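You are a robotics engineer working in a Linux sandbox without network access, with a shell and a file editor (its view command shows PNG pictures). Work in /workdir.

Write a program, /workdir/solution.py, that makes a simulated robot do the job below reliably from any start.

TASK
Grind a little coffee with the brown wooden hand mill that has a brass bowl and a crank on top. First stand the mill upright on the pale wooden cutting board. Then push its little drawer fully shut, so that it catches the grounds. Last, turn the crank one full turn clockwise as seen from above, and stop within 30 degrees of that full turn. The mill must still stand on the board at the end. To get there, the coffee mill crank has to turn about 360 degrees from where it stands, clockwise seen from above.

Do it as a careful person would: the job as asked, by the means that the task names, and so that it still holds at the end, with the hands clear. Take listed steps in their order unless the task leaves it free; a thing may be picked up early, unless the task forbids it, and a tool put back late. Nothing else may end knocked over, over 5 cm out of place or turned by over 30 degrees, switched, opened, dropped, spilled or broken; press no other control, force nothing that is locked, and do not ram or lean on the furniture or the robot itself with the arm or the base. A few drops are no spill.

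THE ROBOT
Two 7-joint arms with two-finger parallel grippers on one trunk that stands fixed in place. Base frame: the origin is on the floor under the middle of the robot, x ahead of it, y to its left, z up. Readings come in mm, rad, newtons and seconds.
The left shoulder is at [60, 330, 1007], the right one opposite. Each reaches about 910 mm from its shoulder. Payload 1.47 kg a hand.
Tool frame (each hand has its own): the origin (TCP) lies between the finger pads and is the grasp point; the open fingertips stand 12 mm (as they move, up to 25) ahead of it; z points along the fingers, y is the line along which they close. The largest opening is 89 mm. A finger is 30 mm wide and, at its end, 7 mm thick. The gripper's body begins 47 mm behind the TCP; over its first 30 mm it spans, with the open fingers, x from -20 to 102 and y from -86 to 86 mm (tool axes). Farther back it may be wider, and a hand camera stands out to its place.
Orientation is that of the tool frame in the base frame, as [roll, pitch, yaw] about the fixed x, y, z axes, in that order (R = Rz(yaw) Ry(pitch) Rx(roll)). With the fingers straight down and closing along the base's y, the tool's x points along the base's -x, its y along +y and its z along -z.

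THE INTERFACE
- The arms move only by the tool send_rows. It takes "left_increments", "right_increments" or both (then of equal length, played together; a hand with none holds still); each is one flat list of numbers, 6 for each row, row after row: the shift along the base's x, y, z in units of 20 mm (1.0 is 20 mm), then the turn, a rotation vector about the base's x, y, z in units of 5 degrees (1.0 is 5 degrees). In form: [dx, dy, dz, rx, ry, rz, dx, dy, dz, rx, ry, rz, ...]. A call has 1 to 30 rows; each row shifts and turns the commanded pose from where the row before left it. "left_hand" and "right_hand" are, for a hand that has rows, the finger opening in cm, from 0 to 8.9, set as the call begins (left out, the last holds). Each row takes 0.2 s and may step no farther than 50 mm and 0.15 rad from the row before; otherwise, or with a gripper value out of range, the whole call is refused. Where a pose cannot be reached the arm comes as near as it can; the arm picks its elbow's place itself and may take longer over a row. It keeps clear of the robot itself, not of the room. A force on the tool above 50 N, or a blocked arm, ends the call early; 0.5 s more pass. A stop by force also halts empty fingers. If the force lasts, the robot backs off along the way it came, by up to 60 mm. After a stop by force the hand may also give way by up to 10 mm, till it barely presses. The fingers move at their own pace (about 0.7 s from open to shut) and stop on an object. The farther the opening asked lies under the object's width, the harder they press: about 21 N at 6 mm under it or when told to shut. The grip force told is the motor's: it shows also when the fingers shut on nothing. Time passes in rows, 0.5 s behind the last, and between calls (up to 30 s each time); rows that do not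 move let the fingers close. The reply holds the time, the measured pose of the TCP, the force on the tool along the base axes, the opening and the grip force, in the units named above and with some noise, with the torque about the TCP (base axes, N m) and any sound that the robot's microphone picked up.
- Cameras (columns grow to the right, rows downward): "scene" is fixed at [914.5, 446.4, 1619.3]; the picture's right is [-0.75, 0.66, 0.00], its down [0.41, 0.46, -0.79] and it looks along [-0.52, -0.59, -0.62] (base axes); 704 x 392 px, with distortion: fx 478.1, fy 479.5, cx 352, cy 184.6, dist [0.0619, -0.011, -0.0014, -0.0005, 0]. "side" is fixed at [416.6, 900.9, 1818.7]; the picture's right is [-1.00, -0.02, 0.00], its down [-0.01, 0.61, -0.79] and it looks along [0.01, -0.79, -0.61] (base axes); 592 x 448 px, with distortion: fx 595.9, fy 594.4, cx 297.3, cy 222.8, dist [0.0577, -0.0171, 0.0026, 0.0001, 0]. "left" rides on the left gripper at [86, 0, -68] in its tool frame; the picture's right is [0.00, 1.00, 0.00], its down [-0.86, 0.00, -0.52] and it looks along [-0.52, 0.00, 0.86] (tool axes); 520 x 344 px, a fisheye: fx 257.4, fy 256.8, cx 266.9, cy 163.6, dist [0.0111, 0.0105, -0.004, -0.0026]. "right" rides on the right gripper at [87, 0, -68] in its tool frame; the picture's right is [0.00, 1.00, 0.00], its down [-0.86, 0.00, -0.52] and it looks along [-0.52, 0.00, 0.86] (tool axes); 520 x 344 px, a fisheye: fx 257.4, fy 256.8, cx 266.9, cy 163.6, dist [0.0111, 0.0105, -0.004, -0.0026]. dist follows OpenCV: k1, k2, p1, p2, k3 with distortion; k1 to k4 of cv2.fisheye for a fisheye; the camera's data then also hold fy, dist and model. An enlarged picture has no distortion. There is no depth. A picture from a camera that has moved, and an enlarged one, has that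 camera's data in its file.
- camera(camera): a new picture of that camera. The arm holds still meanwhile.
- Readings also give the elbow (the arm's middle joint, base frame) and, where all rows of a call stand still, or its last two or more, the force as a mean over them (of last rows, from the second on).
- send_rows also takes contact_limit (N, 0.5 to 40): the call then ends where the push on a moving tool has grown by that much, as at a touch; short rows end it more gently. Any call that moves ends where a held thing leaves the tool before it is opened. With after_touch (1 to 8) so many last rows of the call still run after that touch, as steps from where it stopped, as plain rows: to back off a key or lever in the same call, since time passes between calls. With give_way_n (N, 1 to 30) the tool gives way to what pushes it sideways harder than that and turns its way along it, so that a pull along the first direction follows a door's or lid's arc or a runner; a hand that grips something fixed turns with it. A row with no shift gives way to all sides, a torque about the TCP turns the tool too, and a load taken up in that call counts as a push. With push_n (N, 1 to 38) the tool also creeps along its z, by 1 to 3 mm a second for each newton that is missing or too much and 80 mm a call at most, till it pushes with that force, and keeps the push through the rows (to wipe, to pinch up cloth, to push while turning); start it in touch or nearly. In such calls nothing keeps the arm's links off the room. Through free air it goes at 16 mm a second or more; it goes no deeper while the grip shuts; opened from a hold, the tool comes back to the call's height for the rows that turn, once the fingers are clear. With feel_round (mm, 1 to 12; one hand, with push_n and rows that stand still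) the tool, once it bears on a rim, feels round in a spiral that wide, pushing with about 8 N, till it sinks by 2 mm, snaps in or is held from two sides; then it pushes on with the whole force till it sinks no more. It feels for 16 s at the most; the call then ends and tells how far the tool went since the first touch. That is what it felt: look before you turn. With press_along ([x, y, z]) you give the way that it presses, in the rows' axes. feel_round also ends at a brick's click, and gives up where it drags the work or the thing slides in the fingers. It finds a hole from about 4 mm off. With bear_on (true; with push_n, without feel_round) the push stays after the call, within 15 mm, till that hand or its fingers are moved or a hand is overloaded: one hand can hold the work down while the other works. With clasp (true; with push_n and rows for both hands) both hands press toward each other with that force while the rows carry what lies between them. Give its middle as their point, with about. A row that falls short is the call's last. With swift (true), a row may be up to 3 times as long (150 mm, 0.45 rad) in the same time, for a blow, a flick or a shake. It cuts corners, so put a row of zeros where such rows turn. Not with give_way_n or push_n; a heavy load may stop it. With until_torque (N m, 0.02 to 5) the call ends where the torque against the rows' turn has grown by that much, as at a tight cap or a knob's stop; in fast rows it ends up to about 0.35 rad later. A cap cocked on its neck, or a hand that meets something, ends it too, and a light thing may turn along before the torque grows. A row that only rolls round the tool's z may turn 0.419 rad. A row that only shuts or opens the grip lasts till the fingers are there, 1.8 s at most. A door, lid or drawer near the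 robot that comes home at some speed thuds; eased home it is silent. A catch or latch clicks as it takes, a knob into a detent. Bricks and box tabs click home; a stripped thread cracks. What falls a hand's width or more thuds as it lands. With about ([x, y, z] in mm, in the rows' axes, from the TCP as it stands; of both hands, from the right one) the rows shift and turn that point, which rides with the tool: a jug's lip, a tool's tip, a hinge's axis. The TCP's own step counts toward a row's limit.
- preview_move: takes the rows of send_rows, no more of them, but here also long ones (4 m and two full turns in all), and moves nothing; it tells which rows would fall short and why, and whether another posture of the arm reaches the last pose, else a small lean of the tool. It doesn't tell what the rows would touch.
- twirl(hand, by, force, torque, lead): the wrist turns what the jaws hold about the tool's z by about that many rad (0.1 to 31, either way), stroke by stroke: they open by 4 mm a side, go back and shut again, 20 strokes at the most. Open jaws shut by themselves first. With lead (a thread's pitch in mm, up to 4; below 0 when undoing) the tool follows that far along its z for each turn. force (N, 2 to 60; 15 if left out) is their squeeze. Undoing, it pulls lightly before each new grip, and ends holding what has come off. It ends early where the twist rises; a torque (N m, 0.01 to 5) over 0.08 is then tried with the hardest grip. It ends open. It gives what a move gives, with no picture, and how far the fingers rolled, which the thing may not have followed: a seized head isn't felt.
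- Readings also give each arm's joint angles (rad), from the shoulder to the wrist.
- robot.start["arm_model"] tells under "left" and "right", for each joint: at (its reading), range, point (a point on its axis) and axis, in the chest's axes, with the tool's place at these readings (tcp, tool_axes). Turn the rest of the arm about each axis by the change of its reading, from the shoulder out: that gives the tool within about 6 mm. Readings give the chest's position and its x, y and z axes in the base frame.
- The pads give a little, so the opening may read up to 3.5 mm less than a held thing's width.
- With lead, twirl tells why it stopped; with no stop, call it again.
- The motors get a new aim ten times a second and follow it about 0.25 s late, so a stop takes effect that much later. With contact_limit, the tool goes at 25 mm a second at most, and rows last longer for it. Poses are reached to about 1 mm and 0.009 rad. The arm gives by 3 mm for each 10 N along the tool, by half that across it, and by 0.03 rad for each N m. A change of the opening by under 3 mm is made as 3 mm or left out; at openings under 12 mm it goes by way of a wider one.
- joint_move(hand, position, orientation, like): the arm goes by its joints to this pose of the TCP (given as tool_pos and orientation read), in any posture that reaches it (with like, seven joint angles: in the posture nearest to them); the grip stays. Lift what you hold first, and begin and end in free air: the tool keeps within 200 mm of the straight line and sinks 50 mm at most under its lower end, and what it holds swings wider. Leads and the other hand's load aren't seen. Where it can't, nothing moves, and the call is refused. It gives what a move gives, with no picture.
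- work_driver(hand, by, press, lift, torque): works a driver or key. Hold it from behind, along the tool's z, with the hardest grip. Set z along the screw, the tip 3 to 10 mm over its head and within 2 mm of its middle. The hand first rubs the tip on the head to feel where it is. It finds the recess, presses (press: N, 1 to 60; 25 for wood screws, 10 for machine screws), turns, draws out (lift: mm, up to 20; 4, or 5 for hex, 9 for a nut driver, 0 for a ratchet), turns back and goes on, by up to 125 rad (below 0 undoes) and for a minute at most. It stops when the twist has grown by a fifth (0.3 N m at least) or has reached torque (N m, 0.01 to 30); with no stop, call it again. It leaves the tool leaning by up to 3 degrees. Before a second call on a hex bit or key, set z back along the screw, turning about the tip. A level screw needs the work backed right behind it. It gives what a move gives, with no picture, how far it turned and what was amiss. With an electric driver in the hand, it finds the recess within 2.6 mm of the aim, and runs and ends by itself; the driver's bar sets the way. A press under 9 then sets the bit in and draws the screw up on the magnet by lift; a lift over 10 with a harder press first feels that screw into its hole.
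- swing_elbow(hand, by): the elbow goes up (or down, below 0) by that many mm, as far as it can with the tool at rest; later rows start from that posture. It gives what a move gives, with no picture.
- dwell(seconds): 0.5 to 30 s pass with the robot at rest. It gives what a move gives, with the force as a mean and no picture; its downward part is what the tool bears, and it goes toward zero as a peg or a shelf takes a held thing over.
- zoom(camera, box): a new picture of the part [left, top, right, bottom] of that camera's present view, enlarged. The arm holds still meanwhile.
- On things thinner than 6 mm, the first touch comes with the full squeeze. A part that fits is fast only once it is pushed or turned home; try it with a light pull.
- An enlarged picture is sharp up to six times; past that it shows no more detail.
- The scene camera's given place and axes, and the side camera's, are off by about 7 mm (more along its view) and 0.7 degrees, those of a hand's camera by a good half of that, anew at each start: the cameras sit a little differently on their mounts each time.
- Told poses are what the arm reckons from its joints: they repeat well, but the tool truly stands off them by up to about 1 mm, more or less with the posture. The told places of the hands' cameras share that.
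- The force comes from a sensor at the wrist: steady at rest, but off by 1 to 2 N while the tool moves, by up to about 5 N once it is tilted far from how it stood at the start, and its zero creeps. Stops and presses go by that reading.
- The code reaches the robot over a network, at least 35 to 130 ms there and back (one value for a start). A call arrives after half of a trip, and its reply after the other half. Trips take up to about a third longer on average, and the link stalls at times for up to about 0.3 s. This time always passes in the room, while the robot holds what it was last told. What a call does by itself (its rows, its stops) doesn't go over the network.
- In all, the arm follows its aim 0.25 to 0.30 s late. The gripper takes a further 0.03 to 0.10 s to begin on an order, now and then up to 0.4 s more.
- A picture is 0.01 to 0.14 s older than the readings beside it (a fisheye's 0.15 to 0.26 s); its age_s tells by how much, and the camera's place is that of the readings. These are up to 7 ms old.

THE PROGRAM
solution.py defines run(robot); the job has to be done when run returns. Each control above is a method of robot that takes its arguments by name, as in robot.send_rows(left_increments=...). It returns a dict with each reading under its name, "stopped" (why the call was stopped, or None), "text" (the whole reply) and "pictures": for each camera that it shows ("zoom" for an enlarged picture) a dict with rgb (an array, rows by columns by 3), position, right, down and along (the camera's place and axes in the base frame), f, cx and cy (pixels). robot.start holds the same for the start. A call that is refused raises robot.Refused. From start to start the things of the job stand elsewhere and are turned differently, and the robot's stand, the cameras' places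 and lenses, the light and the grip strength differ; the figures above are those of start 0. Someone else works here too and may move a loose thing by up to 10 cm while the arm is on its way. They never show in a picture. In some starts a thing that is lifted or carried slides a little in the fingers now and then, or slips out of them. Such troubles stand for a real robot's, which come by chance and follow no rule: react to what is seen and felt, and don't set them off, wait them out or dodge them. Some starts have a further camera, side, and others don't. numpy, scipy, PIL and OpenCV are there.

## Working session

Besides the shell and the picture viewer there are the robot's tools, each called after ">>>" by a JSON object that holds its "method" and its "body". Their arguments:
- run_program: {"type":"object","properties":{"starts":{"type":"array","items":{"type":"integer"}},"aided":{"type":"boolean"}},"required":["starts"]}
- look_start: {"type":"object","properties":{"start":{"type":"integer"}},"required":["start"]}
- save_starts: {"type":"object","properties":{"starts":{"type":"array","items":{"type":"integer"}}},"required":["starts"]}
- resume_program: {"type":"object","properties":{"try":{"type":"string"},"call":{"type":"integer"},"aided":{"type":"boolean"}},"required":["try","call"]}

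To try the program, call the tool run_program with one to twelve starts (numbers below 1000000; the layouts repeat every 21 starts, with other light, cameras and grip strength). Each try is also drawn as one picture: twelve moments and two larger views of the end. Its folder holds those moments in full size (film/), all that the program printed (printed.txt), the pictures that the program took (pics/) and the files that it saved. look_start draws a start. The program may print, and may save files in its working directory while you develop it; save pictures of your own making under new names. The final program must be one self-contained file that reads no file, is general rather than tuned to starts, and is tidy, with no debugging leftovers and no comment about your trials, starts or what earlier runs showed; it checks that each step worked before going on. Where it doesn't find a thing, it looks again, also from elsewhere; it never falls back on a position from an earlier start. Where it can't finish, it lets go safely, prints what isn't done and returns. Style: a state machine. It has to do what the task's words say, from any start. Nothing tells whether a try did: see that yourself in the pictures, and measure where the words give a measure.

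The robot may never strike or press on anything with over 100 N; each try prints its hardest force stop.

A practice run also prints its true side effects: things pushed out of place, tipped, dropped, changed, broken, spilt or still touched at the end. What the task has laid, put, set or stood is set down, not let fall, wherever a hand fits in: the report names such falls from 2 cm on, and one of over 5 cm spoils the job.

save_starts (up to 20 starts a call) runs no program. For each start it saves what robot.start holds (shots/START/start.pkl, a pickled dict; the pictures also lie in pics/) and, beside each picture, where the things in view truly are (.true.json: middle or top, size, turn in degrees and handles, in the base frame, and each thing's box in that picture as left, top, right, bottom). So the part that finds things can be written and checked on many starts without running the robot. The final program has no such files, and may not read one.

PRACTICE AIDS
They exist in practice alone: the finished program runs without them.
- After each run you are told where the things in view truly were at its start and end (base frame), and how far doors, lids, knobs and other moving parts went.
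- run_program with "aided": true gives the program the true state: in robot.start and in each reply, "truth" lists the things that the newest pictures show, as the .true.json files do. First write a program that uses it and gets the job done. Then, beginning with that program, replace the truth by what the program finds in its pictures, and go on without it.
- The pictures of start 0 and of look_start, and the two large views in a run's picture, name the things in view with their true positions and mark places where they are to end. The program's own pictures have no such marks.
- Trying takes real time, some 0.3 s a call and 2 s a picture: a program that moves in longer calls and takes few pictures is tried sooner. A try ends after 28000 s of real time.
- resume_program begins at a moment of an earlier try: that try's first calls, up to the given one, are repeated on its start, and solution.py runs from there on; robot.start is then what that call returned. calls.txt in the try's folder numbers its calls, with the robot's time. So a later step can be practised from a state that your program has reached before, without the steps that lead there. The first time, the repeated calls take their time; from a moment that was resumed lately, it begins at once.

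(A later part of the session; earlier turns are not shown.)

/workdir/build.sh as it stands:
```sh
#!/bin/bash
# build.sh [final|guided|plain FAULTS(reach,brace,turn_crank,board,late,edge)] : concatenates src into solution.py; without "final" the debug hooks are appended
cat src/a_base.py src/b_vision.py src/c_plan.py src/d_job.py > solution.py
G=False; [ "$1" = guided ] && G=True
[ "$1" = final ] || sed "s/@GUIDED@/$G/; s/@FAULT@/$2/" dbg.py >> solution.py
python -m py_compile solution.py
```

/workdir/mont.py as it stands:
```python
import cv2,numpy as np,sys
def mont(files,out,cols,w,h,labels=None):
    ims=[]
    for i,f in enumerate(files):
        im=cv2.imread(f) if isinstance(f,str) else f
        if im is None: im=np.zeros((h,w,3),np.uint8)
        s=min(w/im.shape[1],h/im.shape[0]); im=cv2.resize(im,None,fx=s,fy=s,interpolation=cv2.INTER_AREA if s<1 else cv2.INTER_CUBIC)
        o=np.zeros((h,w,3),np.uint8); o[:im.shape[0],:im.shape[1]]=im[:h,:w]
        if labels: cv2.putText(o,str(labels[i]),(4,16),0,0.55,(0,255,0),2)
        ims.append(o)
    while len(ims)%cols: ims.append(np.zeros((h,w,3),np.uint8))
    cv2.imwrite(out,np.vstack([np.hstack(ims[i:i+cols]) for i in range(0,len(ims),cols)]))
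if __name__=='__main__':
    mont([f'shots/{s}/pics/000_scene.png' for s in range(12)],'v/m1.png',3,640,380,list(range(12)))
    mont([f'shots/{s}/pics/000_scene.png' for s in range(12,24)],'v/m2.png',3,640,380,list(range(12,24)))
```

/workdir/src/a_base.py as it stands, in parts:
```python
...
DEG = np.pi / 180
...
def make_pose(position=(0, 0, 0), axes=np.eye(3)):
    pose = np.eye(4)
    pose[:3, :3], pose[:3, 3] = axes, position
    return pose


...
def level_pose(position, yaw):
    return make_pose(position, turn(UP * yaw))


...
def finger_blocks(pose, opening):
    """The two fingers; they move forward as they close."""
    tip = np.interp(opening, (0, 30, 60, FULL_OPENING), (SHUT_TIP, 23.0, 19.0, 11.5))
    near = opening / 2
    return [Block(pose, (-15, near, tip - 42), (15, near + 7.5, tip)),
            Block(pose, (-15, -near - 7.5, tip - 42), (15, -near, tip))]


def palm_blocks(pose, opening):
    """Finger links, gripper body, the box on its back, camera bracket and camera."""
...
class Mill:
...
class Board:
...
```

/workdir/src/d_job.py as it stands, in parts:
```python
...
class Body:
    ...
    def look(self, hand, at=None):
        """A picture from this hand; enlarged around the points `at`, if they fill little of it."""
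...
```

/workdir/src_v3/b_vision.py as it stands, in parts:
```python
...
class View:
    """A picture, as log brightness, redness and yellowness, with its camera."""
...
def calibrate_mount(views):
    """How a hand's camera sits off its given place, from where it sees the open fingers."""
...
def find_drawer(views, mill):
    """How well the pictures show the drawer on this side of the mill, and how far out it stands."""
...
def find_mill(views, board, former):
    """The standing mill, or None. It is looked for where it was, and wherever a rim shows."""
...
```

```bash
cd /workdir && for r in 019_start1016 020_start1021 020_start1025 020_start1027; do echo $r; ls runs/$r/pics | grep png | grep -v ^000 | tr '\n' ' '; echo; done; sed -n 13,42p runs/019_start1016/calls.txt | tr '\n' ';'; echo; sed -n 12,26p runs/020_start1021/calls.txt | tr '\n' ';'; echo;  sed -n 12,29p runs/020_start1025/calls.txt | tr '\n' ';'; cat dbg.py | head -80
```

```text
019_start1016
004_left.png 005_right.png 009_zoom.png 013_left.png 015_left.png 019_left.png 020_zoom.png 023_left.png 024_zoom.png 027_left.png 028_zoom.png 039_zoom.png 040_zoom.png 045_left.png 047_zoom.png 048_zoom.png 053_left.png 060_right.png 065_right.png 071_zoom.png 075_zoom.png 079_zoom.png 086_zoom.png 087_zoom.png 091_zoom.png 099_zoom.png 100_zoom.png 104_zoom.png 111_zoom.png 
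020_start1021
004_left.png 005_right.png 009_zoom.png 013_left.png 015_left.png 019_left.png 020_zoom.png 029_zoom.png 033_zoom.png 038_right.png 040_right.png 044_right.png 045_zoom.png 048_right.png 049_zoom.png 051_right.png 052_zoom.png 055_right.png 056_zoom.png 058_right.png 059_zoom.png 067_zoom.png 071_zoom.png 075_left.png 082_right.png 087_right.png 093_zoom.png 096_zoom.png 100_zoom.png 107_zoom.png 108_zoom.png 112_zoom.png 119_zoom.png 120_zoom.png 124_zoom.png 131_zoom.png 
020_start1025
004_left.png 005_right.png 009_zoom.png 013_right.png 015_right.png 019_right.png 020_zoom.png 023_right.png 024_zoom.png 026_right.png 027_zoom.png 034_zoom.png 035_zoom.png 040_right.png 042_right.png 046_right.png 047_zoom.png 050_right.png 051_zoom.png 053_right.png 054_zoom.png 063_zoom.png 067_zoom.png 071_left.png 078_right.png 083_right.png 089_zoom.png 092_zoom.png 097_zoom.png 104_zoom.png 105_zoom.png 109_right.png 116_zoom.png 117_zoom.png 121_zoom.png 128_zoom.png 
020_start1027
004_left.png 005_right.png 009_zoom.png 013_left.png 015_left.png 019_left.png 020_zoom.png 023_left.png 024_zoom.png 026_left.png 027_zoom.png 030_left.png 031_zoom.png 039_zoom.png 040_zoom.png 044_left.png 051_right.png 056_right.png 062_zoom.png 066_zoom.png 070_zoom.png 077_zoom.png 078_zoom.png 082_zoom.png 089_zoom.png 090_zoom.png 094_zoom.png 102_zoom.png 106_zoom.png 109_left.png 116_right.png 120_right.png 126_zoom.png 
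13 40.6 s send_rows;14 43.0 s send_rows;15 43.1 s camera;16 43.2 s zoom;17 48.5 s send_rows;18 48.6 s camera;19 48.8 s zoom;20 54.2 s send_rows;21 54.3 s camera;22 54.4 s zoom;23 60.4 s send_rows;24 62.2 s send_rows;25 66.3 s send_rows;26 69.1 s send_rows;27 70.7 s send_rows;28 72.4 s send_rows;29 74.7 s joint_move;30 74.8 s zoom;31 79.1 s zoom;32 80.8 s send_rows;33 89.1 s send_rows;34 89.2 s camera;35 93.1 s send_rows;36 93.2 s zoom;37 95.6 s zoom;38 96.9 s send_rows;39 105.4 s send_rows;40 105.5 s camera;41 109.6 s send_rows;42 111.9 s send_rows;
12 42.1 s camera;13 44.0 s send_rows;14 45.2 s send_rows;15 45.2 s camera;16 45.3 s zoom;17 52.0 s send_rows;18 52.9 s send_rows;19 55.5 s send_rows;20 56.9 s send_rows;21 58.5 s send_rows;22 61.8 s send_rows;23 61.9 s zoom;24 70.2 s joint_move;25 73.3 s joint_move;26 73.4 s zoom;
12 38.4 s camera;13 40.0 s send_rows;14 43.0 s send_rows;15 43.1 s camera;16 43.2 s zoom;17 47.1 s send_rows;18 47.2 s camera;19 47.3 s zoom;20 51.2 s send_rows;21 51.2 s camera;22 51.3 s zoom;23 54.3 s send_rows;24 56.5 s send_rows;25 58.1 s send_rows;26 61.6 s send_rows;27 61.7 s zoom;28 67.0 s zoom;29 68.3 s send_rows;
# ================= debugging (never in the final file)
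import pickle, time, warnings
np.set_printoptions(precision=1, suppress=True, linewidth=200)
GUIDED = @GUIDED@
LOG = open('log.txt', 'w'); TRUTH = {}; LOOKS = []; SUMMARY = []; CUR = ['']; LAST = {}
def log(*a): print(*a, file=LOG, flush=True)
def true_mill():
    if 'hand coffee mill' not in TRUTH: return None
    m = TRUTH['hand coffee mill']
    return np.array([*m['centre'][:2], m['foot_top_z'][0], m['yaw'], m.get('tilt') or 0, TRUTH.get('coffee mill drawer', {}).get('now', np.nan), TRUTH.get('coffee mill crank', {}).get('now', np.nan)], float)
def tm():
    t = true_mill(); return Mill(level_pose(t[:3], t[3] * DEG), t[5], -t[6] * DEG)
def mvec(m): return np.array([*m.foot, m.yaw / DEG, m.tilt / DEG, m.drawer, -m.crank / DEG])
def mdiff(m):
    t = true_mill()
    if t is None or m is None: return None
    d = mvec(m) - t; d[[3, 6]] = (d[[3, 6]] + 180) % 360 - 180
    return d
_call = Body.call
def call(self, control, **a):
    r = _call(self, control, **a); self.n = getattr(self, 'n', 0) + 1
    for t in r.get('truth') or []: TRUTH[t['name']] = t
    if control in ('send_rows', 'joint_move'):
        h = a.get('hand') or ('left' if 'left_increments' in a else 'right')
        log(f'  #{self.n} {control[:5]} {h} n={len(a.get(h + "_increments", [])) // 6} t={r["time"]:.0f} p', np.array(r[h + '_tool_pos']), 'F', np.array(r[h + '_wrist_force']), 'Fo', np.array(r[OTHER[h] + '_wrist_force']), 'w', r[h + '_width'], r[h + '_finger_force'], 'q', np.array(r[h + '_joint angles']), (r['stopped'] or '')[:70], [l for l in r['text'].split('\n') if 'ound' in l or 'short' in l] or '')
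    if control == 'dwell': log(f'  #{self.n} dwell', r['left_wrist_force'], r['right_wrist_force'])
    return r
Body.call = call
_look = Body.look
def look(self, hand, at=None):
    v = _look(self, hand, at); v.id = len(LOOKS)
    LOOKS.append(dict(hand=hand, picture=v.picture, tool=v.tool, mount=self.mounts[hand], parts=[(b.pose, b.low, b.high) for b in v.robot_parts], worktop=v.worktop, truth=dict(TRUTH), n=self.n, state=CUR[0], uses=[]))
    return v
Body.look = look
_over = Body.overview
def overview(self, hand):
    v = _over(self, hand); v.id = len(LOOKS) - 1; LOOKS[-1]['mount'] = self.mounts[hand]; return v
Body.overview = overview
_follow = Body.follow
def follow(self, hand, poses, step=30.0, **o):
    ok = _follow(self, hand, poses, step, **o)
    if not ok: d = difference(self.pose(hand), poses[-1]); log('  follow False, rest', d[0], d[1] / DEG)
    return ok
Body.follow = follow
SUP = []
def pack(x):
    if isinstance(x, Mill): return ('mill', x.pose, x.drawer, x.crank)
    if isinstance(x, Board): return ('board', x.pose)
    return x if isinstance(x, np.ndarray) else None
def use(kind, views, *args): LOOKS[views[-1].id]['uses'].append((kind, [v.id for v in views], [pack(a) for a in args]))
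_fm = fit_mill
def fit_mill(*a, **k):
    r = _fm(*a, **k); SUP.append(round(float(r[1]), 2)); return r
def judged(kind, f):
    def g(views, *a):
        SUP.clear(); m = f(views, *a); d = mdiff(m); use(kind, views, *a); t = true_mill()
        log(f' look{len(LOOKS) - 1} {kind}', None if m is None else mvec(m), 'err', d, SUP, '' if m is not None else t)
        tol = [4, 4, 4, 3, 3, 6, 10] if kind != 'held' else [8, 8, 12, 4, 3, 99, 999]
        bad = m is None or (d is not None and (np.abs(d) > tol).any())
        if bad: SUMMARY.append(f'{"no" if m is None else "err"}{len(LOOKS) - 1}')
        if kind == 'held' and t is not None and t[4] > 2: SUMMARY.append(f'tilt{t[4]:.0f}')
        if GUIDED and bad and t is not None and t[4] < 3: return tm()
        return m
    return g
find_mill, confirm_mill, find_held_mill = judged('find', find_mill), judged('confirm', confirm_mill), judged('held', find_held_mill)
_findb = find_board
def find_board(views, solids, former=None):
    SUP.clear(); b = _findb(views, solids, former); t = TRUTH.get('fruit board'); use('board', views, former, LAST['job'].mill)
    e = None if b is None or t is None else np.r_[b.middle[:2] - t['centre'][:2], (b.yaw / DEG - t['yaw'] + 90) % 180 - 90]
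    log(f' look{len(LOOKS) - 1} board', None if b is None else (b.middle[:2], round(b.yaw / DEG)), 'err', e, SUP, 'same' if b is former else 'NEW')
    bad = b is None or (e is not None and (np.abs(e) > [5, 5, 3]).any())
    if bad: SUMMARY.append(f'{"noboard" if b is None else "errboard"}{len(LOOKS) - 1}')
    elif former is not None and b is not former: SUMMARY.append('boardmoved')
    if GUIDED and bad and t is not None:
        b = Board(level_pose((*t['centre'][:2], 944), t['yaw'] * DEG))
        if former is not None and np.linalg.norm(former.middle - b.middle) < 6: return former
    return b
_plan = plan_transfer
def plan_transfer(*a):
```

```bash
cd /workdir && python - <<'EOF'
from mont import mont
def f(r,*n): return [f'runs/{r}/pics/{x}.png' for x in n]
fs=f('019_start1010','043_right','047_right','051_right','058_zoom')+f('020_start1025','019_right','023_right','026_right','034_zoom')+f('019_start1016','027_left','039_zoom','045_left','047_zoom')
mont(fs,'v/a.png',4,480,330,[x.split('start')[1].replace('/pics','') for x in fs])
fs=f('020_start1027','056_right','062_zoom','077_zoom','089_zoom','102_zoom','106_zoom','120_right','126_zoom')+f('020_start1021','015_left','019_left','020_zoom','029_zoom')
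mont(fs,'v/b.png',4,480,330,[x.split('start')[1].replace('/pics','') for x in fs])
EOF
```

```text
(no output)
```

View /workdir/v/a.png

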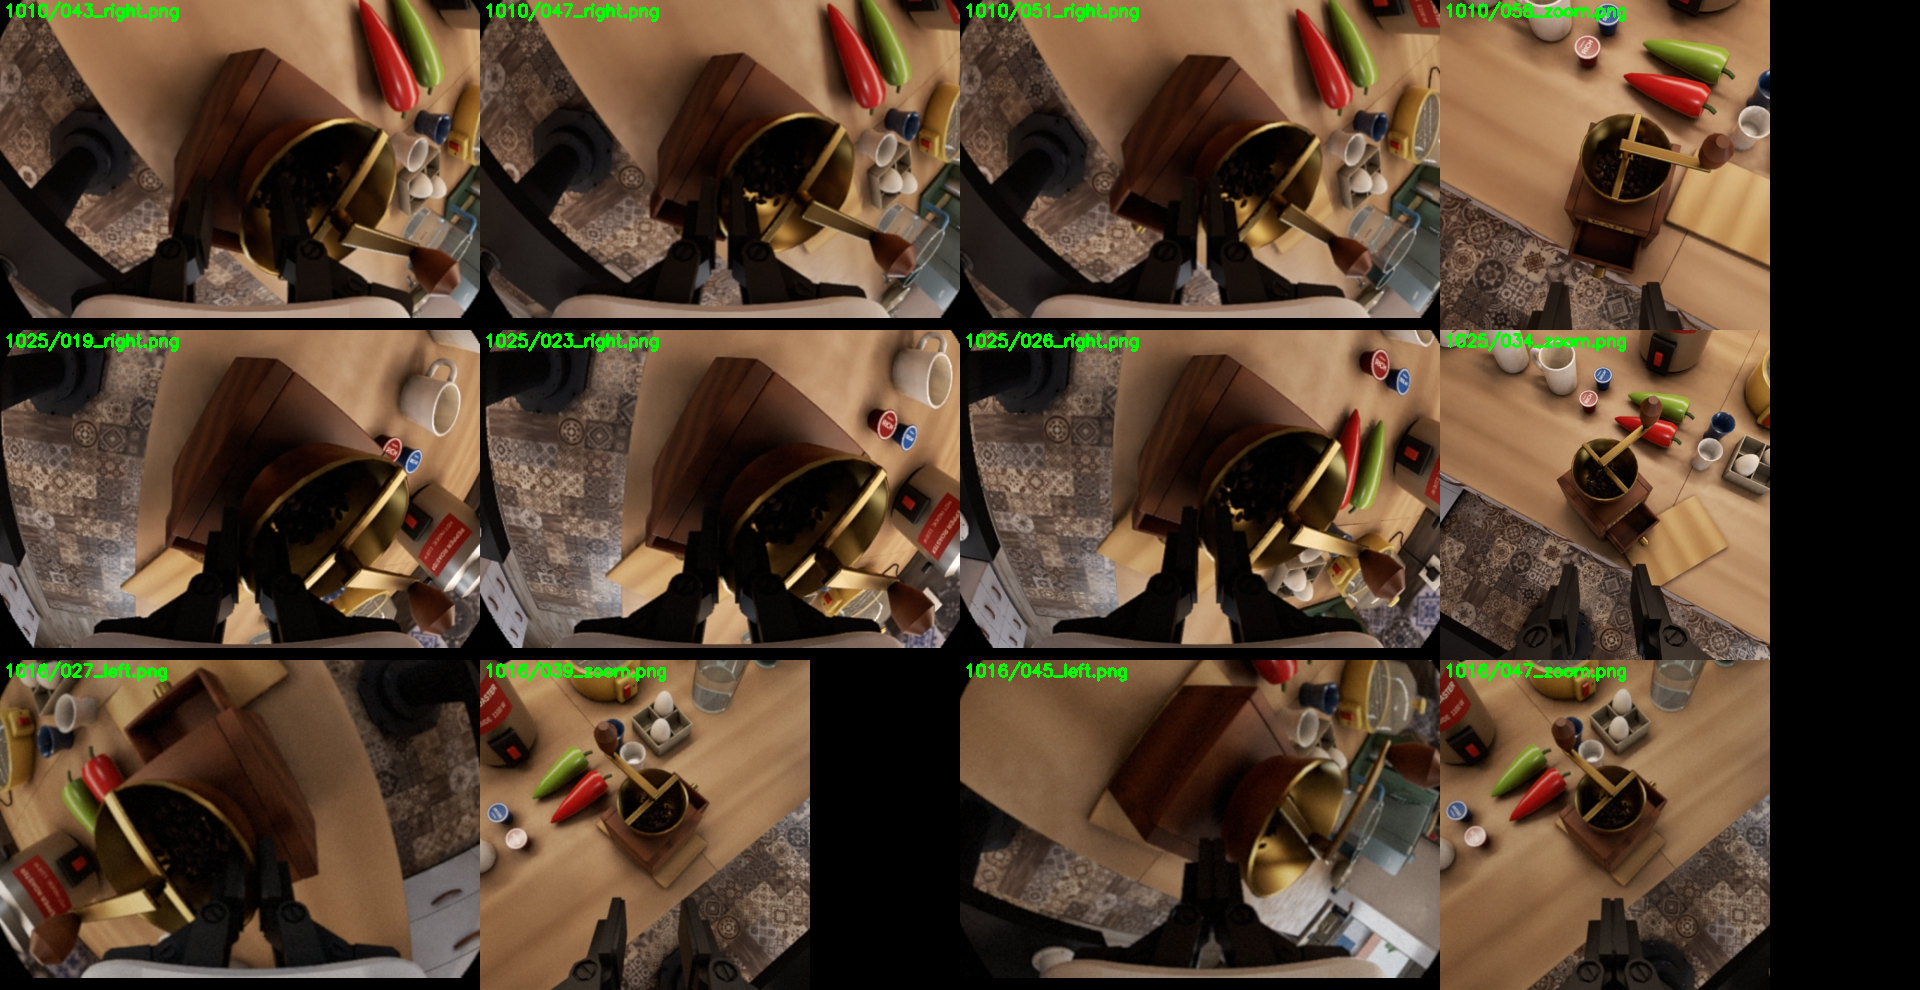

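View /workdir/v/b.png

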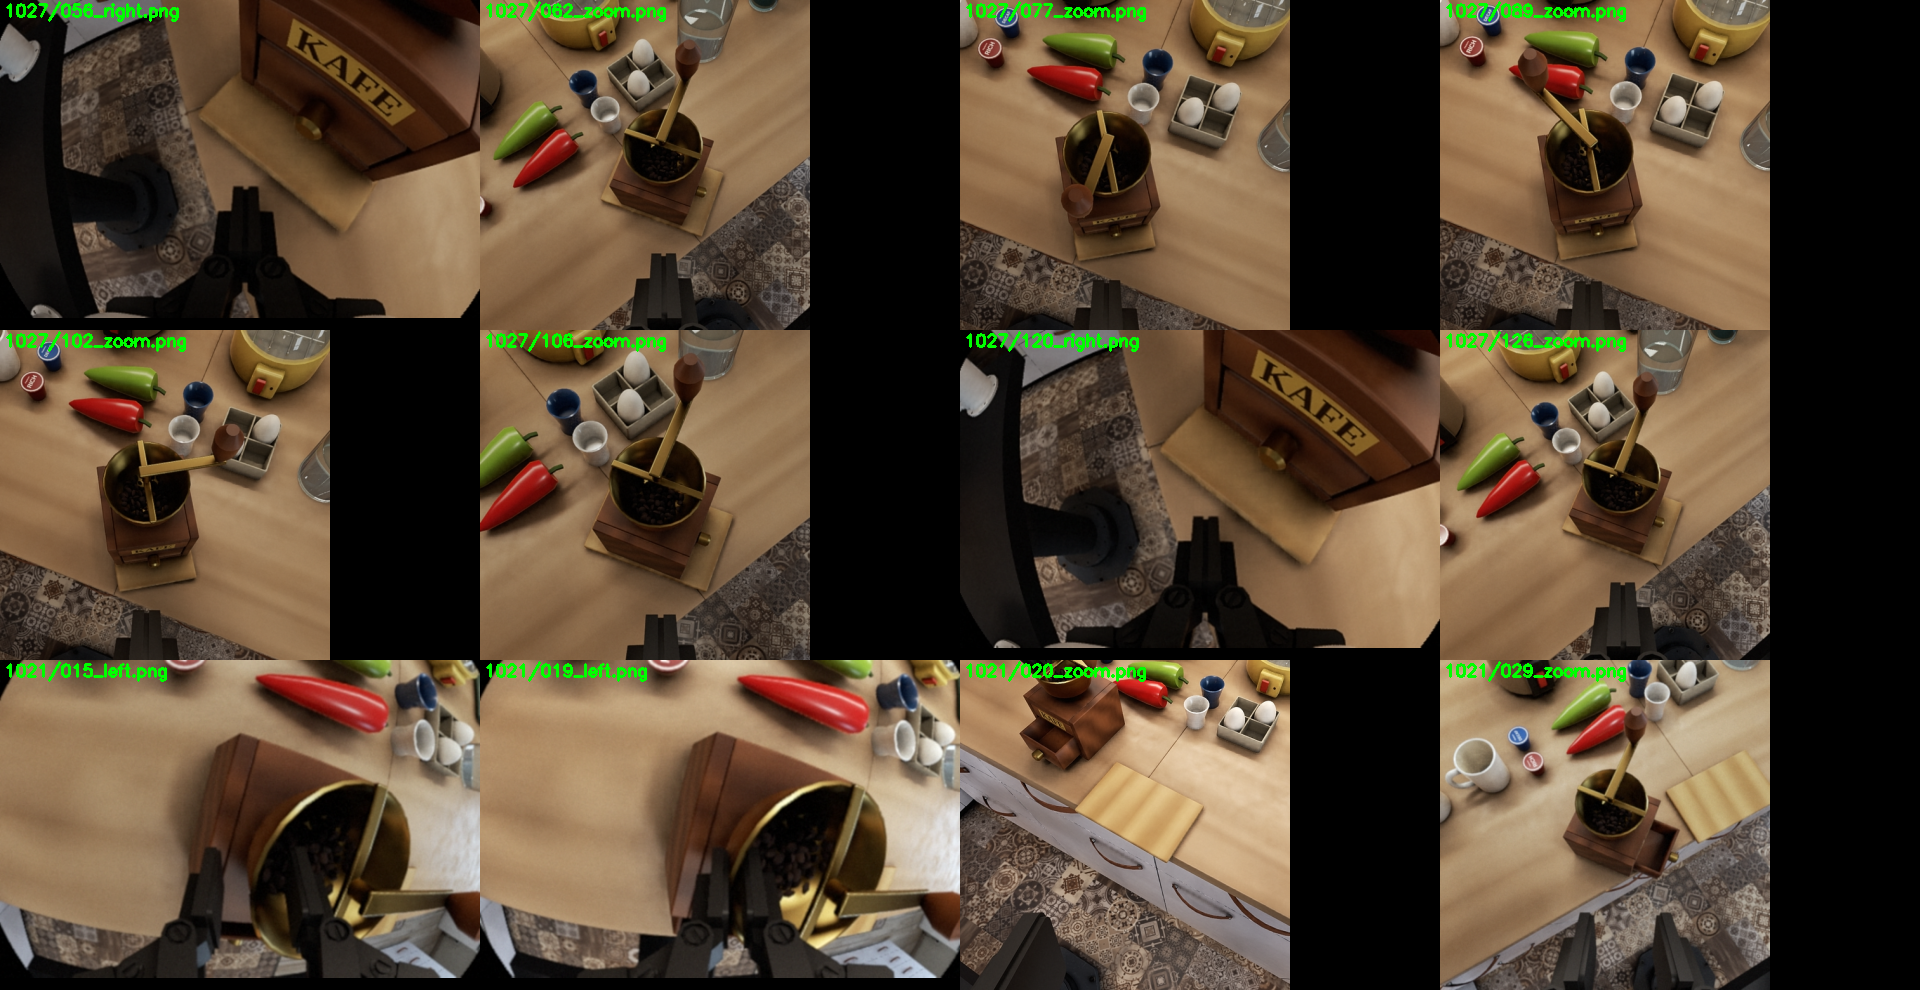

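```bash
cd /workdir && cp solution.py final_v4.py && cat > solution.py <<'EOF'
def run(robot):
    print(robot.start.get("stopped"))
    print(robot.start["text"][:1100])
EOF
```

```text
(no output)
```

>>> {"method": "resume_program", "body": {"try": "019_start1016", "call": 24}}

```text
start 1016: the program ran to its end; ended at 62 s after 0 calls; force stops 0; side effects: coffee mill is still touched; picture: runs/021_start1016/film.png
truly, at the start (base frame, mm): hand coffee mill middle [707.0, 188.0, 1009.0], turned -7.0 degrees; fruit board middle [647.0, -141.0, 939.0], turned -82.0 degrees; coffee mill drawer middle [699.0, 128.0, 964.0], slid to 50.0 (shut 0.0, open 70.0); coffee mill crank middle [772.0, 180.0, 1119.0], turned to -0.0 degrees (shut 0.0, open 360.0)
truly, at the end (base frame, mm): hand coffee mill middle [644.0, -138.0, 1027.0], turned 8.0 degrees; fruit board middle [647.0, -141.0, 939.0], turned -82.0 degrees; coffee mill drawer middle [652.0, -198.0, 982.0], slid to 50.0 (shut 0.0, open 70.0); coffee mill crank middle [709.0, -130.0, 1136.0], turned to -0.0 degrees (shut 0.0, open 360.0); sweet pepper middle [795.0, -62.0, 962.0], turned -90.0 degrees; egg cup middle [795.0, -210.0, 958.0], turned 0.0 degrees; white egg middle [806.0, -292.0, 967.0], turned 0.0 degrees; sweet pepper middle [865.0, -62.0, 962.0], turned -90.0 degrees; egg cup middle [865.0, -210.0, 958.0], turned 0.0 degrees; coffee capsule middle [800.0, 80.0, 948.0], turned 0.0 degrees; open egg box middle [830.0, -315.0, 950.0], turned 0.0 degrees; white egg middle [853.0, -339.0, 967.0], turned 0.0 degrees; coffee capsule middle [870.0, 80.0, 948.0], turned 0.0 degrees; pepper roaster switch middle [946.0, -20.0, 979.0], turned to -8.0 degrees (shut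 -8.0, open 8.0); dishcloth drawer middle [689.0, 25.0, 753.0], slid to 0.0 (shut 0.0, open 377.0); coffee cup middle [830.0, 189.0, 967.0], turned 90.0 degrees
truly, parts that move: coffee mill drawer slides from 0 (shut) to 70 (open) mm: 50 at the start, 50 to 50 on the way, 50 at the end; coffee mill crank turns from 0 (shut) to 360 (open) degrees: -0 at the start, -0 to -0 on the way, -0 at the end; pepper roaster switch turns from -8 (shut) to 8 (open) degrees: -8 at the start, -8 to -8 on the way, -8 at the end; dishcloth drawer slides from 0 (shut) to 377 (open) mm: 0 at the start, 0 to 0 on the way, 0 at the end; milk frother start button slides from 0 (shut) to 2 (open) mm: -0 at the start, -0 to -0 on the way, -0 at the end
None
time: 62.2
left_tool_pos: [602.4, -119.9, 1097.0]
left_orientation: [-2.917, -0.155, -1.986]
left_wrist_force: [0.0, 0.0, -9.0]
left_moment: [0.11, 0.4, -0.01]
left_width: 7.3
left_finger_force: 28.5
left_joint angles: [0.677, 0.801, -0.052, 0.576, 0.133, 1.508, -1.312]
left_elbow: [254.0, 177.1, 1172.9]
right_tool_pos: [400.1, -429.9, 1289.8]
right_orientation: [-3.137, -0.96, 0.517]
right_wrist_force: [0.1, 0.0, 1.0]
right_moment: [-0.06, 0.14, 0.01]
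right_width: 88.8
right_finger_force: 0.0
right_joint angles: [-0.812, -0.649, -0.033, 2.026, 0.911, 1.518, -1.29]
right_elbow: [-35.0, -233.0, 1271.9]
left joints allow a turn about the tool's z of: [0.0, 0.0]
chest position: [0.1, 0.2, 1007.0]
chest axes: [[1.0, 0.0, -0.0001], [0.0, 1.0, 0.0], [0.0001, 0.0, 1.0]]
```

>>> {"method": "resume_program", "body": {"try": "020_start1021", "call": 18}}

```text
start 1021: the program ran to its end; ended at 53 s after 0 calls; force stops 0; side effects: coffee mill is still touched; picture: runs/022_start1021/film.png
truly, at the start (base frame, mm): hand coffee mill middle [707.0, -24.0, 1009.0], turned -94.0 degrees; fruit board middle [600.0, -226.0, 939.0], turned -1.0 degrees; coffee mill drawer middle [647.0, -20.0, 964.0], slid to 50.0 (shut 0.0, open 70.0); coffee mill crank middle [702.0, -89.0, 1119.0], turned to -0.0 degrees (shut 0.0, open 360.0)
truly, at the end (base frame, mm): hand coffee mill middle [631.0, 11.0, 1015.0], turned -56.0 degrees; fruit board middle [600.0, -226.0, 939.0], turned -1.0 degrees; coffee mill drawer middle [585.0, -19.0, 964.0], slid to 50.2 (shut 0.0, open 70.0); coffee mill crank middle [658.0, -49.0, 1124.0], turned to -0.1 degrees (shut 0.0, open 360.0); coffee capsule middle [850.0, 80.0, 948.0], turned 0.0 degrees; sweet pepper middle [845.0, -62.0, 962.0], turned -90.0 degrees; coffee cup middle [880.0, 189.0, 967.0], turned 90.0 degrees; coffee capsule middle [920.0, 80.0, 948.0], turned 0.0 degrees; dishcloth drawer middle [739.0, 25.0, 753.0], slid to 0.0 (shut 0.0, open 377.0); sweet pepper middle [915.0, -62.0, 962.0], turned -90.0 degrees; egg cup middle [845.0, -210.0, 958.0], turned 0.0 degrees; mug middle [880.0, 329.0, 981.0], turned 90.0 degrees; pepper roaster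 switch middle [996.0, -20.0, 979.0], turned to -8.0 degrees (shut -8.0, open 8.0); egg cup middle [915.0, -210.0, 958.0], turned 0.0 degrees; white egg middle [856.0, -292.0, 967.0], turned 0.0 degrees
truly, parts that move: coffee mill drawer slides from 0 (shut) to 70 (open) mm: 50 at the start, 50 to 50.2 on the way, 50.2 at the end; coffee mill crank turns from 0 (shut) to 360 (open) degrees: -0 at the start, -0.1 to -0 on the way, -0.1 at the end; pepper roaster switch turns from -8 (shut) to 8 (open) degrees: -8 at the start, -8 to -8 on the way, -8 at the end; dishcloth drawer slides from 0 (shut) to 377 (open) mm: 0 at the start, 0 to 0 on the way, 0 at the end
stopped in row 2 (left hand): the force on the tool changed by as much as was asked; the commanded pose now lies on the row's line, as far along as the tool got
time: 52.9
left_tool_pos: [583.9, 35.9, 1094.4]
left_orientation: [2.852, -0.342, 0.895]
left_wrist_force: [1.2, 2.0, -2.0]
left_moment: [0.0, 0.11, 0.12]
left_width: 5.2
left_finger_force: 26.8
left_joint angles: [0.771, 0.164, -0.173, 1.607, -0.318, 1.068, 1.562]
left_elbow: [137.0, 267.8, 1288.1]
right_tool_pos: [400.1, -430.1, 1290.1]
right_orientation: [3.14, -0.96, 0.524]
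right_wrist_force: [0.0, -0.7, -0.2]
right_moment: [0.02, -0.04, 0.08]
right_width: 88.7
right_finger_force: 0.1
right_joint angles: [-0.81, -0.649, -0.035, 2.025, 0.911, 1.517, -1.293]
right_elbow: [-35.1, -233.0, 1271.8]
left joints allow a turn about the tool's z of: [4.538, -1.571]
chest position: [0.1, 0.1, 1007.2]
chest axes: [[1.0, 0.0, -0.0001], [0.0, 1.0, -0.0001], [0.0001, 0.0001, 1.0]]
stopped in row 2 (left hand): the force on the tool changed by as much as was asked; the commanded pose now lies on the row's line, as far along as the tool got
```

>>> {"method": "resume_program", "body": {"try": "020_start1021", "call": 17}}

```text
start 1021: the program ran to its end; ended at 52 s after 0 calls; force stops 0; side effects: coffee mill is still touched; picture: runs/023_start1021/film.png
truly, at the start (base frame, mm): hand coffee mill middle [707.0, -24.0, 1009.0], turned -94.0 degrees; fruit board middle [600.0, -226.0, 939.0], turned -1.0 degrees; coffee mill drawer middle [647.0, -20.0, 964.0], slid to 50.0 (shut 0.0, open 70.0); coffee mill crank middle [702.0, -89.0, 1119.0], turned to -0.0 degrees (shut 0.0, open 360.0)
truly, at the end (base frame, mm): hand coffee mill middle [631.0, 11.0, 1016.0], turned -56.0 degrees; fruit board middle [600.0, -226.0, 939.0], turned -1.0 degrees; coffee mill drawer middle [585.0, -20.0, 964.0], slid to 50.2 (shut 0.0, open 70.0); coffee mill crank middle [657.0, -50.0, 1124.0], turned to -0.1 degrees (shut 0.0, open 360.0); coffee capsule middle [850.0, 80.0, 948.0], turned 0.0 degrees; sweet pepper middle [845.0, -62.0, 962.0], turned -90.0 degrees; coffee cup middle [880.0, 189.0, 967.0], turned 90.0 degrees; coffee capsule middle [920.0, 80.0, 948.0], turned 0.0 degrees; dishcloth drawer middle [739.0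, 25.0, 753.0], slid to 0.0 (shut 0.0, open 377.0); sweet pepper middle [915.0, -62.0, 962.0], turned -90.0 degrees; egg cup middle [845.0, -210.0, 958.0], turned 0.0 degrees; mug middle [880.0, 329.0, 981.0], turned 90.0 degrees; pepper roaster switch middle [996.0, -20.0, 979.0], turned to -8.0 degrees (shut -8.0, open 8.0); egg cup middle [915.0, -210.0, 958.0], turned 0.0 degrees; white egg middle [856.0, -292.0, 967.0], turned 0.0 degrees
truly, parts that move: coffee mill drawer slides from 0 (shut) to 70 (open) mm: 50 at the start, 50 to 50.2 on the way, 50.2 at the end; coffee mill crank turns from 0 (shut) to 360 (open) degrees: -0 at the start, -0.1 to -0 on the way, -0.1 at the end; pepper roaster switch turns from -8 (shut) to 8 (open) degrees: -8 at the start, -8 to -8 on the way, -8 at the end; dishcloth drawer slides from 0 (shut) to 377 (open) mm: 0 at the start, 0 to 0 on the way, 0 at the end
None
time: 52.0
left_tool_pos: [584.0, 35.5, 1094.5]
left_orientation: [2.839, -0.346, 0.895]
left_wrist_force: [3.4, 0.5, 1.7]
left_moment: [0.03, 0.02, 0.03]
left_width: 5.2
left_finger_force: 26.8
left_joint angles: [0.775, 0.155, -0.175, 1.623, -0.325, 1.051, 1.566]
left_elbow: [135.0, 268.8, 1288.1]
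right_tool_pos: [400.0, -430.1, 1290.1]
right_orientation: [3.141, -0.96, 0.524]
right_wrist_force: [0.0, -0.7, 0.0]
right_moment: [0.01, -0.02, 0.08]
right_width: 88.7
right_finger_force: 0.1
right_joint angles: [-0.81, -0.649, -0.035, 2.025, 0.911, 1.517, -1.293]
right_elbow: [-35.1, -233.0, 1271.8]
left joints allow a turn about the tool's z of: [4.712, -1.396]
chest position: [0.1, -0.0, 1007.2]
chest axes: [[1.0, 0.0, -0.0001], [0.0, 1.0, 0.0], [0.0001, 0.0, 1.0]]
```

>>> {"method": "resume_program", "body": {"try": "019_start1016", "call": 33}}

```text
start 1016: the program ran to its end; ended at 89 s after 0 calls; force stops 0; side effects: none; picture: runs/024_start1016/film.png
truly, at the start (base frame, mm): hand coffee mill middle [707.0, 188.0, 1009.0], turned -7.0 degrees; fruit board middle [647.0, -141.0, 939.0], turned -82.0 degrees; coffee mill drawer middle [699.0, 128.0, 964.0], slid to 50.0 (shut 0.0, open 70.0); coffee mill crank middle [772.0, 180.0, 1119.0], turned to -0.0 degrees (shut 0.0, open 360.0)
truly, at the end (base frame, mm): hand coffee mill middle [642.0, -137.0, 1018.0], turned 7.0 degrees; fruit board middle [647.0, -141.0, 939.0], turned -82.0 degrees; coffee mill drawer middle [650.0, -197.0, 973.0], slid to 50.0 (shut 0.0, open 70.0); coffee mill crank middle [707.0, -128.0, 1128.0], turned to -0.0 degrees (shut 0.0, open 360.0); sweet pepper middle [795.0, -62.0, 962.0], turned -90.0 degrees; egg cup middle [795.0, -210.0, 958.0], turned 0.0 degrees; coffee capsule middle [800.0, 80.0, 948.0], turned 0.0 degrees; sweet pepper middle [865.0, -62.0, 962.0], turned -90.0 degrees; white egg middle [806.0, -292.0, 967.0], turned 0.0 degrees; egg cup middle [865.0, -210.0, 958.0], turned 0.0 degrees; open egg box middle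 [830.0, -315.0, 950.0], turned 0.0 degrees; coffee capsule middle [870.0, 80.0, 948.0], turned 0.0 degrees; dishcloth drawer middle [689.0, 25.0, 753.0], slid to 0.0 (shut 0.0, open 377.0); white egg middle [853.0, -339.0, 967.0], turned 0.0 degrees; pepper roaster switch middle [946.0, -20.0, 979.0], turned to -8.0 degrees (shut -8.0, open 8.0); coffee cup middle [830.0, 189.0, 967.0], turned 90.0 degrees
truly, parts that move: coffee mill drawer slides from 0 (shut) to 70 (open) mm: 50 at the start, 50 to 50 on the way, 50 at the end; coffee mill crank turns from 0 (shut) to 360 (open) degrees: -0 at the start, -0 to -0 on the way, -0 at the end; pepper roaster switch turns from -8 (shut) to 8 (open) degrees: -8 at the start, -8 to -8 on the way, -8 at the end; dishcloth drawer slides from 0 (shut) to 377 (open) mm: 0 at the start, 0 to 0 on the way, 0 at the end
None
time: 88.6
left_tool_pos: [583.9, -93.0, 1088.5]
left_orientation: [2.531, -0.005, 0.915]
left_wrist_force: [0.4, -0.1, -0.9]
left_moment: [-0.04, -0.01, -0.02]
left_width: 0.0
left_finger_force: 23.0
left_joint angles: [0.674, 0.237, 0.01, 1.648, -0.037, 0.646, 1.618]
left_elbow: [153.0, 255.1, 1278.9]
right_tool_pos: [399.9, -430.0, 1289.8]
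right_orientation: [-3.137, -0.96, 0.517]
right_wrist_force: [0.4, 0.2, 0.8]
right_moment: [-0.06, 0.14, -0.01]
right_width: 88.8
right_finger_force: 0.0
right_joint angles: [-0.812, -0.649, -0.033, 2.026, 0.911, 1.518, -1.29]
right_elbow: [-35.0, -233.0, 1271.9]
left joints allow a turn about the tool's z of: [4.887, -1.571]
chest position: [0.0, 0.2, 1007.0]
chest axes: [[1.0, 0.0, 0.0], [0.0, 1.0, 0.0], [0.0, 0.0, 1.0]]
```

```bash
cd /workdir && ./build.sh final && cmp solution.py final_v4.py && echo restored; sed -n 80,140p dbg.py; cat t13.py | head -50
```

```text
restored
def plan_transfer(*a):
    t = _plan(*a)
    if t is not None:
        p = t.pinch; out = outward_of(p)
        log(f" plan {t.hand} cost {t.cost:.1f} bearing {np.arctan2(out[1], out[0]) / DEG % 360:.0f} lean {np.arcsin(p[:3, 2] @ np.cross(UP, out)) / DEG:.0f} {'low' if t.low else 'high'} goal {t.goal[:3, 3].round()} yaw {np.arctan2(t.goal[1, 0], t.goal[0, 0]) / DEG:.0f}")
    return t
def _wrap(name):
    f = getattr(Job, name)
    def g(self):
        CUR[0] = name; log(name.upper(), self.hand, f'turned {self.turned / DEG:.0f}')
        if name not in ('decide', 'inspect', 'let_go', 'carry', 'set_down', 'unbrace', 'finish'): SUMMARY.append(name[:2].upper())
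        return f(self)
    setattr(Job, name, g)
for _s in State:
    if _s is not State.DONE: _wrap(_s.name.lower())
FAULT = '@FAULT@'
def inject(robot):
    rng = np.random.default_rng(int(abs(sum(robot.start['left_joint angles'])) * 1e4)); done = set()
    mode = FAULT.split(',')[rng.integers(len(FAULT.split(',')))]
    d = heading(rng.uniform(0, 6.28)) * rng.uniform(40, 100); spin = rng.normal() * 0.2
    def once(k):
        if k in done: return False
        done.add(k); SUMMARY.append(f'<{mode} {d[0]:.0f},{d[1]:.0f}>'); return True
    _ap, _su, _ca = Job.approach, Job.survey, Job.carry
    def approach(self, near):
        if mode == CUR[0] and once(0): self.mill = self.mill.changed(np.r_[d * [.5 if d[0] > 0 else 1, 1, 1], 0, 0, spin, 0, 0])
        return _ap(self, near)
    def survey(self):
        r = _su(self)
        if mode in ('board', 'late') and once(0):
            self.board = Board(level_pose(self.board.middle + d * [.5, 1, 1], self.board.yaw + spin))
        return r
    def carry(self):
        global find_board
        if mode == 'edge' and 0 not in done and not self.transfer.low:
            R = self.transfer.route; g = self.board.gap(R[:, :3, 3]) if len(R) else np.array([])
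            k = np.flatnonzero(g < rng.uniform(-20, 30))
            if len(k) and k[0] < 8 and once(0):
                self.body.follow(self.hand, R[:k[0] + 1] @ np.linalg.inv(self.held), 10); self.body.set_opening(self.hand, 30); self.body.set_opening(self.hand, 30)
                return self.abandon_grip()
        keep = find_board
        if mode == 'late' and not any(s.startswith('SU') for s in SUMMARY[1:]): find_board = lambda v, s, f=None: f
        try: return _ca(self)
        finally: find_board = keep
    Job.approach, Job.survey, Job.carry = approach, survey, carry
def run(robot):
    if FAULT: inject(robot)
    job = LAST['job'] = Job(robot)
    try: job.run()
    finally:
        pickle.dump(LOOKS, open('looks.pkl', 'wb'))
        print(' '.join(SUMMARY), '| overhang', job.mill and round(job.board.overhang(job.mill), 1))
from t8 import *
SUP=[]; _f=fit_mill
def fit_mill(*a):
    r=_f(*a); SUP.append(r[1]); return r
import tv; tv.fit_mill=fit_mill
def berr(b,t): return np.r_[unapply(t.pose,b.middle)[:2],((b.yaw-t.yaw)/DEG+90)%180-90]
def one(run):
    out=[]
    for run,kind,views,args,T in cases([run],KINDS,36):
        t=truemill(T); st=views[0].state; SUP.clear(); tag=f'{run[-7:]}:{views[-1].id}'
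        if kind=='board':
            if st=='survey': out.append((tag,'board',st,berr(find_board(views,t.solids()),trueboard(T)),1))
            continue
        if st=='turn_crank' and len(views)==2: continue
        m={'find':find_mill,'confirm':confirm_mill,'held':find_held_mill}[kind](views,*args)
        out.append((tag,kind,st+('N' if views[0].picture.get('model') else 'Z'),None if m is None else merr(m,t),max(SUP)))
        if kind=='find' and st=='inspect':
            rng=np.random.default_rng(views[-1].id); SUP.clear()
            f=t.changed(np.r_[heading(rng.uniform(0,6.28))*rng.uniform(15,100),0,0,rng.normal()*0.25,0,rng.uniform(-2,2)]); m=find_mill(views,args[0],f)
            out.append((tag,'moved',st,None if m is None else merr(m,t),max(SUP)))
    return out
KINDS=['board','find','confirm','held']
if __name__=='__main__':
    from multiprocessing import Pool
    if sys.argv[1:]: RUNS=sorted(glob.glob(f'runs/{sys.argv[1]}_*'))
    R=sum(Pool(2).map(one,RUNS),[]); pickle.dump(R,open('r13.pkl','wb'))
    np.set_printoptions(precision=1)
    for key in sorted({r[1:3] for r in R}):
        Q=[r for r in R if r[1:3]==key]; E=np.array([r[3] for r in Q if r[3] is not None])
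        print(key,len(Q),'none',[r[0] for r in Q if r[3] is None],'q',np.percentile([r[4] for r in Q],[0,10,50]).round(2).tolist(),'\n   mean',E.mean(0),'sd',E.std(0),'max',np.abs(E).max(0))
```

```bash
cd /workdir && cat t8.py | head -30; python - <<'EOF'
import glob,re,numpy as np
rows=[]
for f in sorted(glob.glob('runs/01[5-8]_*/log.txt')):
    st=None
    for l in open(f):
        if l[0].isupper(): st=l.split()[0]
        m=re.match(r' look(\d+) (find|confirm) \[(.*?)\] err \[(.*?)\]',l)
        if m:
            v=np.array(m[3].split(),float); e=np.array(m[4].split(),float)
            rows.append((f[5:17],int(m[1]),m[2],st,v[5]-e[5],e[5]))
for key in sorted({(r[2],r[3],r[4]<5) for r in rows}):
    E=np.array([r[5] for r in rows if (r[2],r[3],r[4]<5)==key])
    print(key,len(E),np.percentile(E,[0,2,10,50,90,98,100]).round(1))
print([(r[0],r[1],r[2],r[5]) for r in rows if r[4]<5 and r[5]>4])
EOF
```

```text
from tv import *
def unpack(a):
    if isinstance(a,tuple): return Mill(a[1],a[2],a[3]) if a[0]=='mill' else Board(a[1])
    return a
def cases(runs,kinds,maxlook=45):
    for run in runs:
        L=pickle.load(open(f'{run}/looks.pkl','rb'))[:maxlook]
        def view(i):
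            l=L[i]; v=View(l['picture'],l['tool'],l['mount'],[Block(*p) for p in l['parts']],l['worktop']); v.state=l['state']; v.hand=l['hand']; v.id=i; return v
        for i,l in enumerate(L):
            for kind,ids,args in l['uses']:
                if kind in kinds: yield run,kind,[view(j) for j in ids],[unpack(a) for a in args],l['truth']
RUNS=sorted(glob.glob('runs/01[234]_*'))
('confirm', 'BRACE', np.False_) 73 [-4.7 -4.4 -2.8 -2.  -0.5  0.3  1.1]
('confirm', 'REACH', np.False_) 174 [-5.5 -5.2 -3.8 -1.1  0.4  2.   3.3]
('confirm', 'SHUT_DRAWER', np.False_) 34 [-4.9 -4.4 -3.3 -1.8  0.4  0.7  0.7]
('confirm', 'SHUT_DRAWER', np.True_) 34 [-2.6 -1.9 -1.4 -0.2  1.1  1.5  1.5]
('confirm', 'TURN_CRANK', np.True_) 198 [-8.8 -1.6 -0.6  0.5  3.6  4.7  7.2]
('find', 'INSPECT', np.False_) 64 [-3.5 -3.3 -2.4 -1.2  0.9  2.2  2.9]
('find', 'INSPECT', np.True_) 138 [-1.4 -0.7 -0.5  0.5  3.6  5.1  7.2]
('find', 'SURVEY', np.False_) 36 [-5.8 -5.  -3.8 -2.2 -0.4  2.8  3.6]
[('015_start223', 25, 'confirm', np.float64(4.1)), ('015_start223', 26, 'confirm', np.float64(4.1)), ('015_start230', 22, 'find', np.float64(4.1)), ('015_start230', 25, 'find', np.float64(4.2)), ('016_start296', 28, 'find', np.float64(5.1)), ('016_start296', 31, 'find', np.float64(5.3)), ('016_start296', 32, 'confirm', np.float64(5.5)), ('016_start296', 33, 'confirm', np.float64(5.5)), ('017_start407', 23, 'find', np.float64(4.4)), ('017_start407', 24, 'confirm', np.float64(4.5)), ('017_start407', 26, 'find', np.float64(4.8)), ('017_start407', 27, 'confirm', np.float64(4.7)), ('017_start407', 28, 'confirm', np.float64(4.7)), ('017_start407', 29, 'find', np.float64(5.1)), ('018_start440', 27, 'find', np.float64(7.2)), ('018_start440', 28, 'confirm', np.float64(7.2)), ('018_start440', 29, 'confirm', np.float64(7.2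))]
```

>>> {"method": "save_starts", "body": {"starts": [1027]}}

```text
shots/1027: start.pkl, pics/000_scene.true.json, pics/000_right.true.json, pics/000_left.true.json, pics/000_side.true.json
```

```bash
cd /workdir && cat > t14.py <<'EOF'
from solution import *
import json,pickle
np.set_printoptions(precision=2,suppress=True,linewidth=200)
S=pickle.load(open('shots/1027/start.pkl','rb')); R='runs/020_start1027/pics/'
def pic(n):
    p=json.load(open(R+n+'.json')); p['rgb']=cv2.imread(R+n+'.png')[...,::-1]
    return p
tool0=make_pose(S['right_tool_pos'],Rotation.from_euler('xyz',S['right_orientation']).as_matrix())
v0=View(S['pictures']['right'],tool0); rel=np.linalg.inv(tool0)@v0.given
def view(n,mount=np.zeros(6),w=None):
    p=pic(n); v=View(p,np.eye(4),worktop=np.zeros(3)); t=v.given@np.linalg.inv(rel)
    return View(p,t,mount,finger_blocks(t,89 if n[:3]=='005' else 0)+palm_blocks(t,0)[:4],w)
o=view('005_right'); mount,s=calibrate_mount([v0,o]); print(mount,s)
board=Board(level_pose((627,-110,944),-58*DEG))
for n,c in (('077_zoom',-120),('089_zoom',-240),('102_zoom',0)):
    v=view(n,mount,o.worktop)
    for d in (0,4,7):
        m=Mill(level_pose((630,-109,944),-59*DEG),d,c*DEG); f=find_mill([v],board,m)
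        print(n,d,f.foot,f.yaw/DEG,'drawer',f.drawer,find_drawer([v],f))
EOF
python t14.py
```

```text
[-0.08 -2.3   0.65  0.   -0.   -0.  ] 0.9791666666666666
077_zoom 0 [ 629.25 -110.85  943.72] -58.62060778299831 drawer 0.23857921683763883 (np.float32(4.2277594), np.float64(0.0))
077_zoom 4 [ 629.26 -110.84  943.7 ] -58.62155689179658 drawer 0.2353004450208811 (np.float32(4.2262673), np.float64(0.0))
077_zoom 7 [ 629.26 -110.85  943.71] -58.621959723908816 drawer 0.23661825988700813 (np.float32(4.22635), np.float64(0.0))
089_zoom 0 [ 627.2  -112.15  943.8 ] -58.693442289737334 drawer -0.43284317767770686 (np.float32(4.3952923), np.float64(0.0))
089_zoom 4 [ 627.2  -112.15  943.81] -58.69414029940063 drawer -0.4368247528758994 (np.float32(4.399055), np.float64(0.0))
089_zoom 7 [ 627.2  -112.15  943.81] -58.69348038849077 drawer -0.4367592758855835 (np.float32(4.399068), np.float64(0.0))
102_zoom 0 [ 627.31 -111.1   943.74] -60.29667108590418 drawer 10.24717884164834 (np.float32(4.233728), np.float64(9.0))
102_zoom 4 [ 627.31 -111.1   943.73] -60.306086473353936 drawer 10.299694270895623 (np.float32(4.2366705), np.float64(9.0))
102_zoom 7 [ 627.32 -111.1   943.73] -60.319855274046134 drawer 10.32867353063523 (np.float32(4.2340603), np.float64(9.0))
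```

```bash
cd /workdir && sed -i 's/^DRAWER_SHUT, DRAWER_AJAR = 2.0, 10.0 .*/DRAWER_SHUT, DRAWER_AJAR = 2.0, 18.0    # as judged from close by, and from high above/' src/a_base.py && ./build.sh final && diff solution.py final_v4.py; cp solution.py final_v5.py
```

```text
36c36
< DRAWER_SHUT, DRAWER_AJAR = 2.0, 18.0    # as judged from close by, and from high above
---
> DRAWER_SHUT, DRAWER_AJAR = 2.0, 10.0    # as judged from close by, and from above
```

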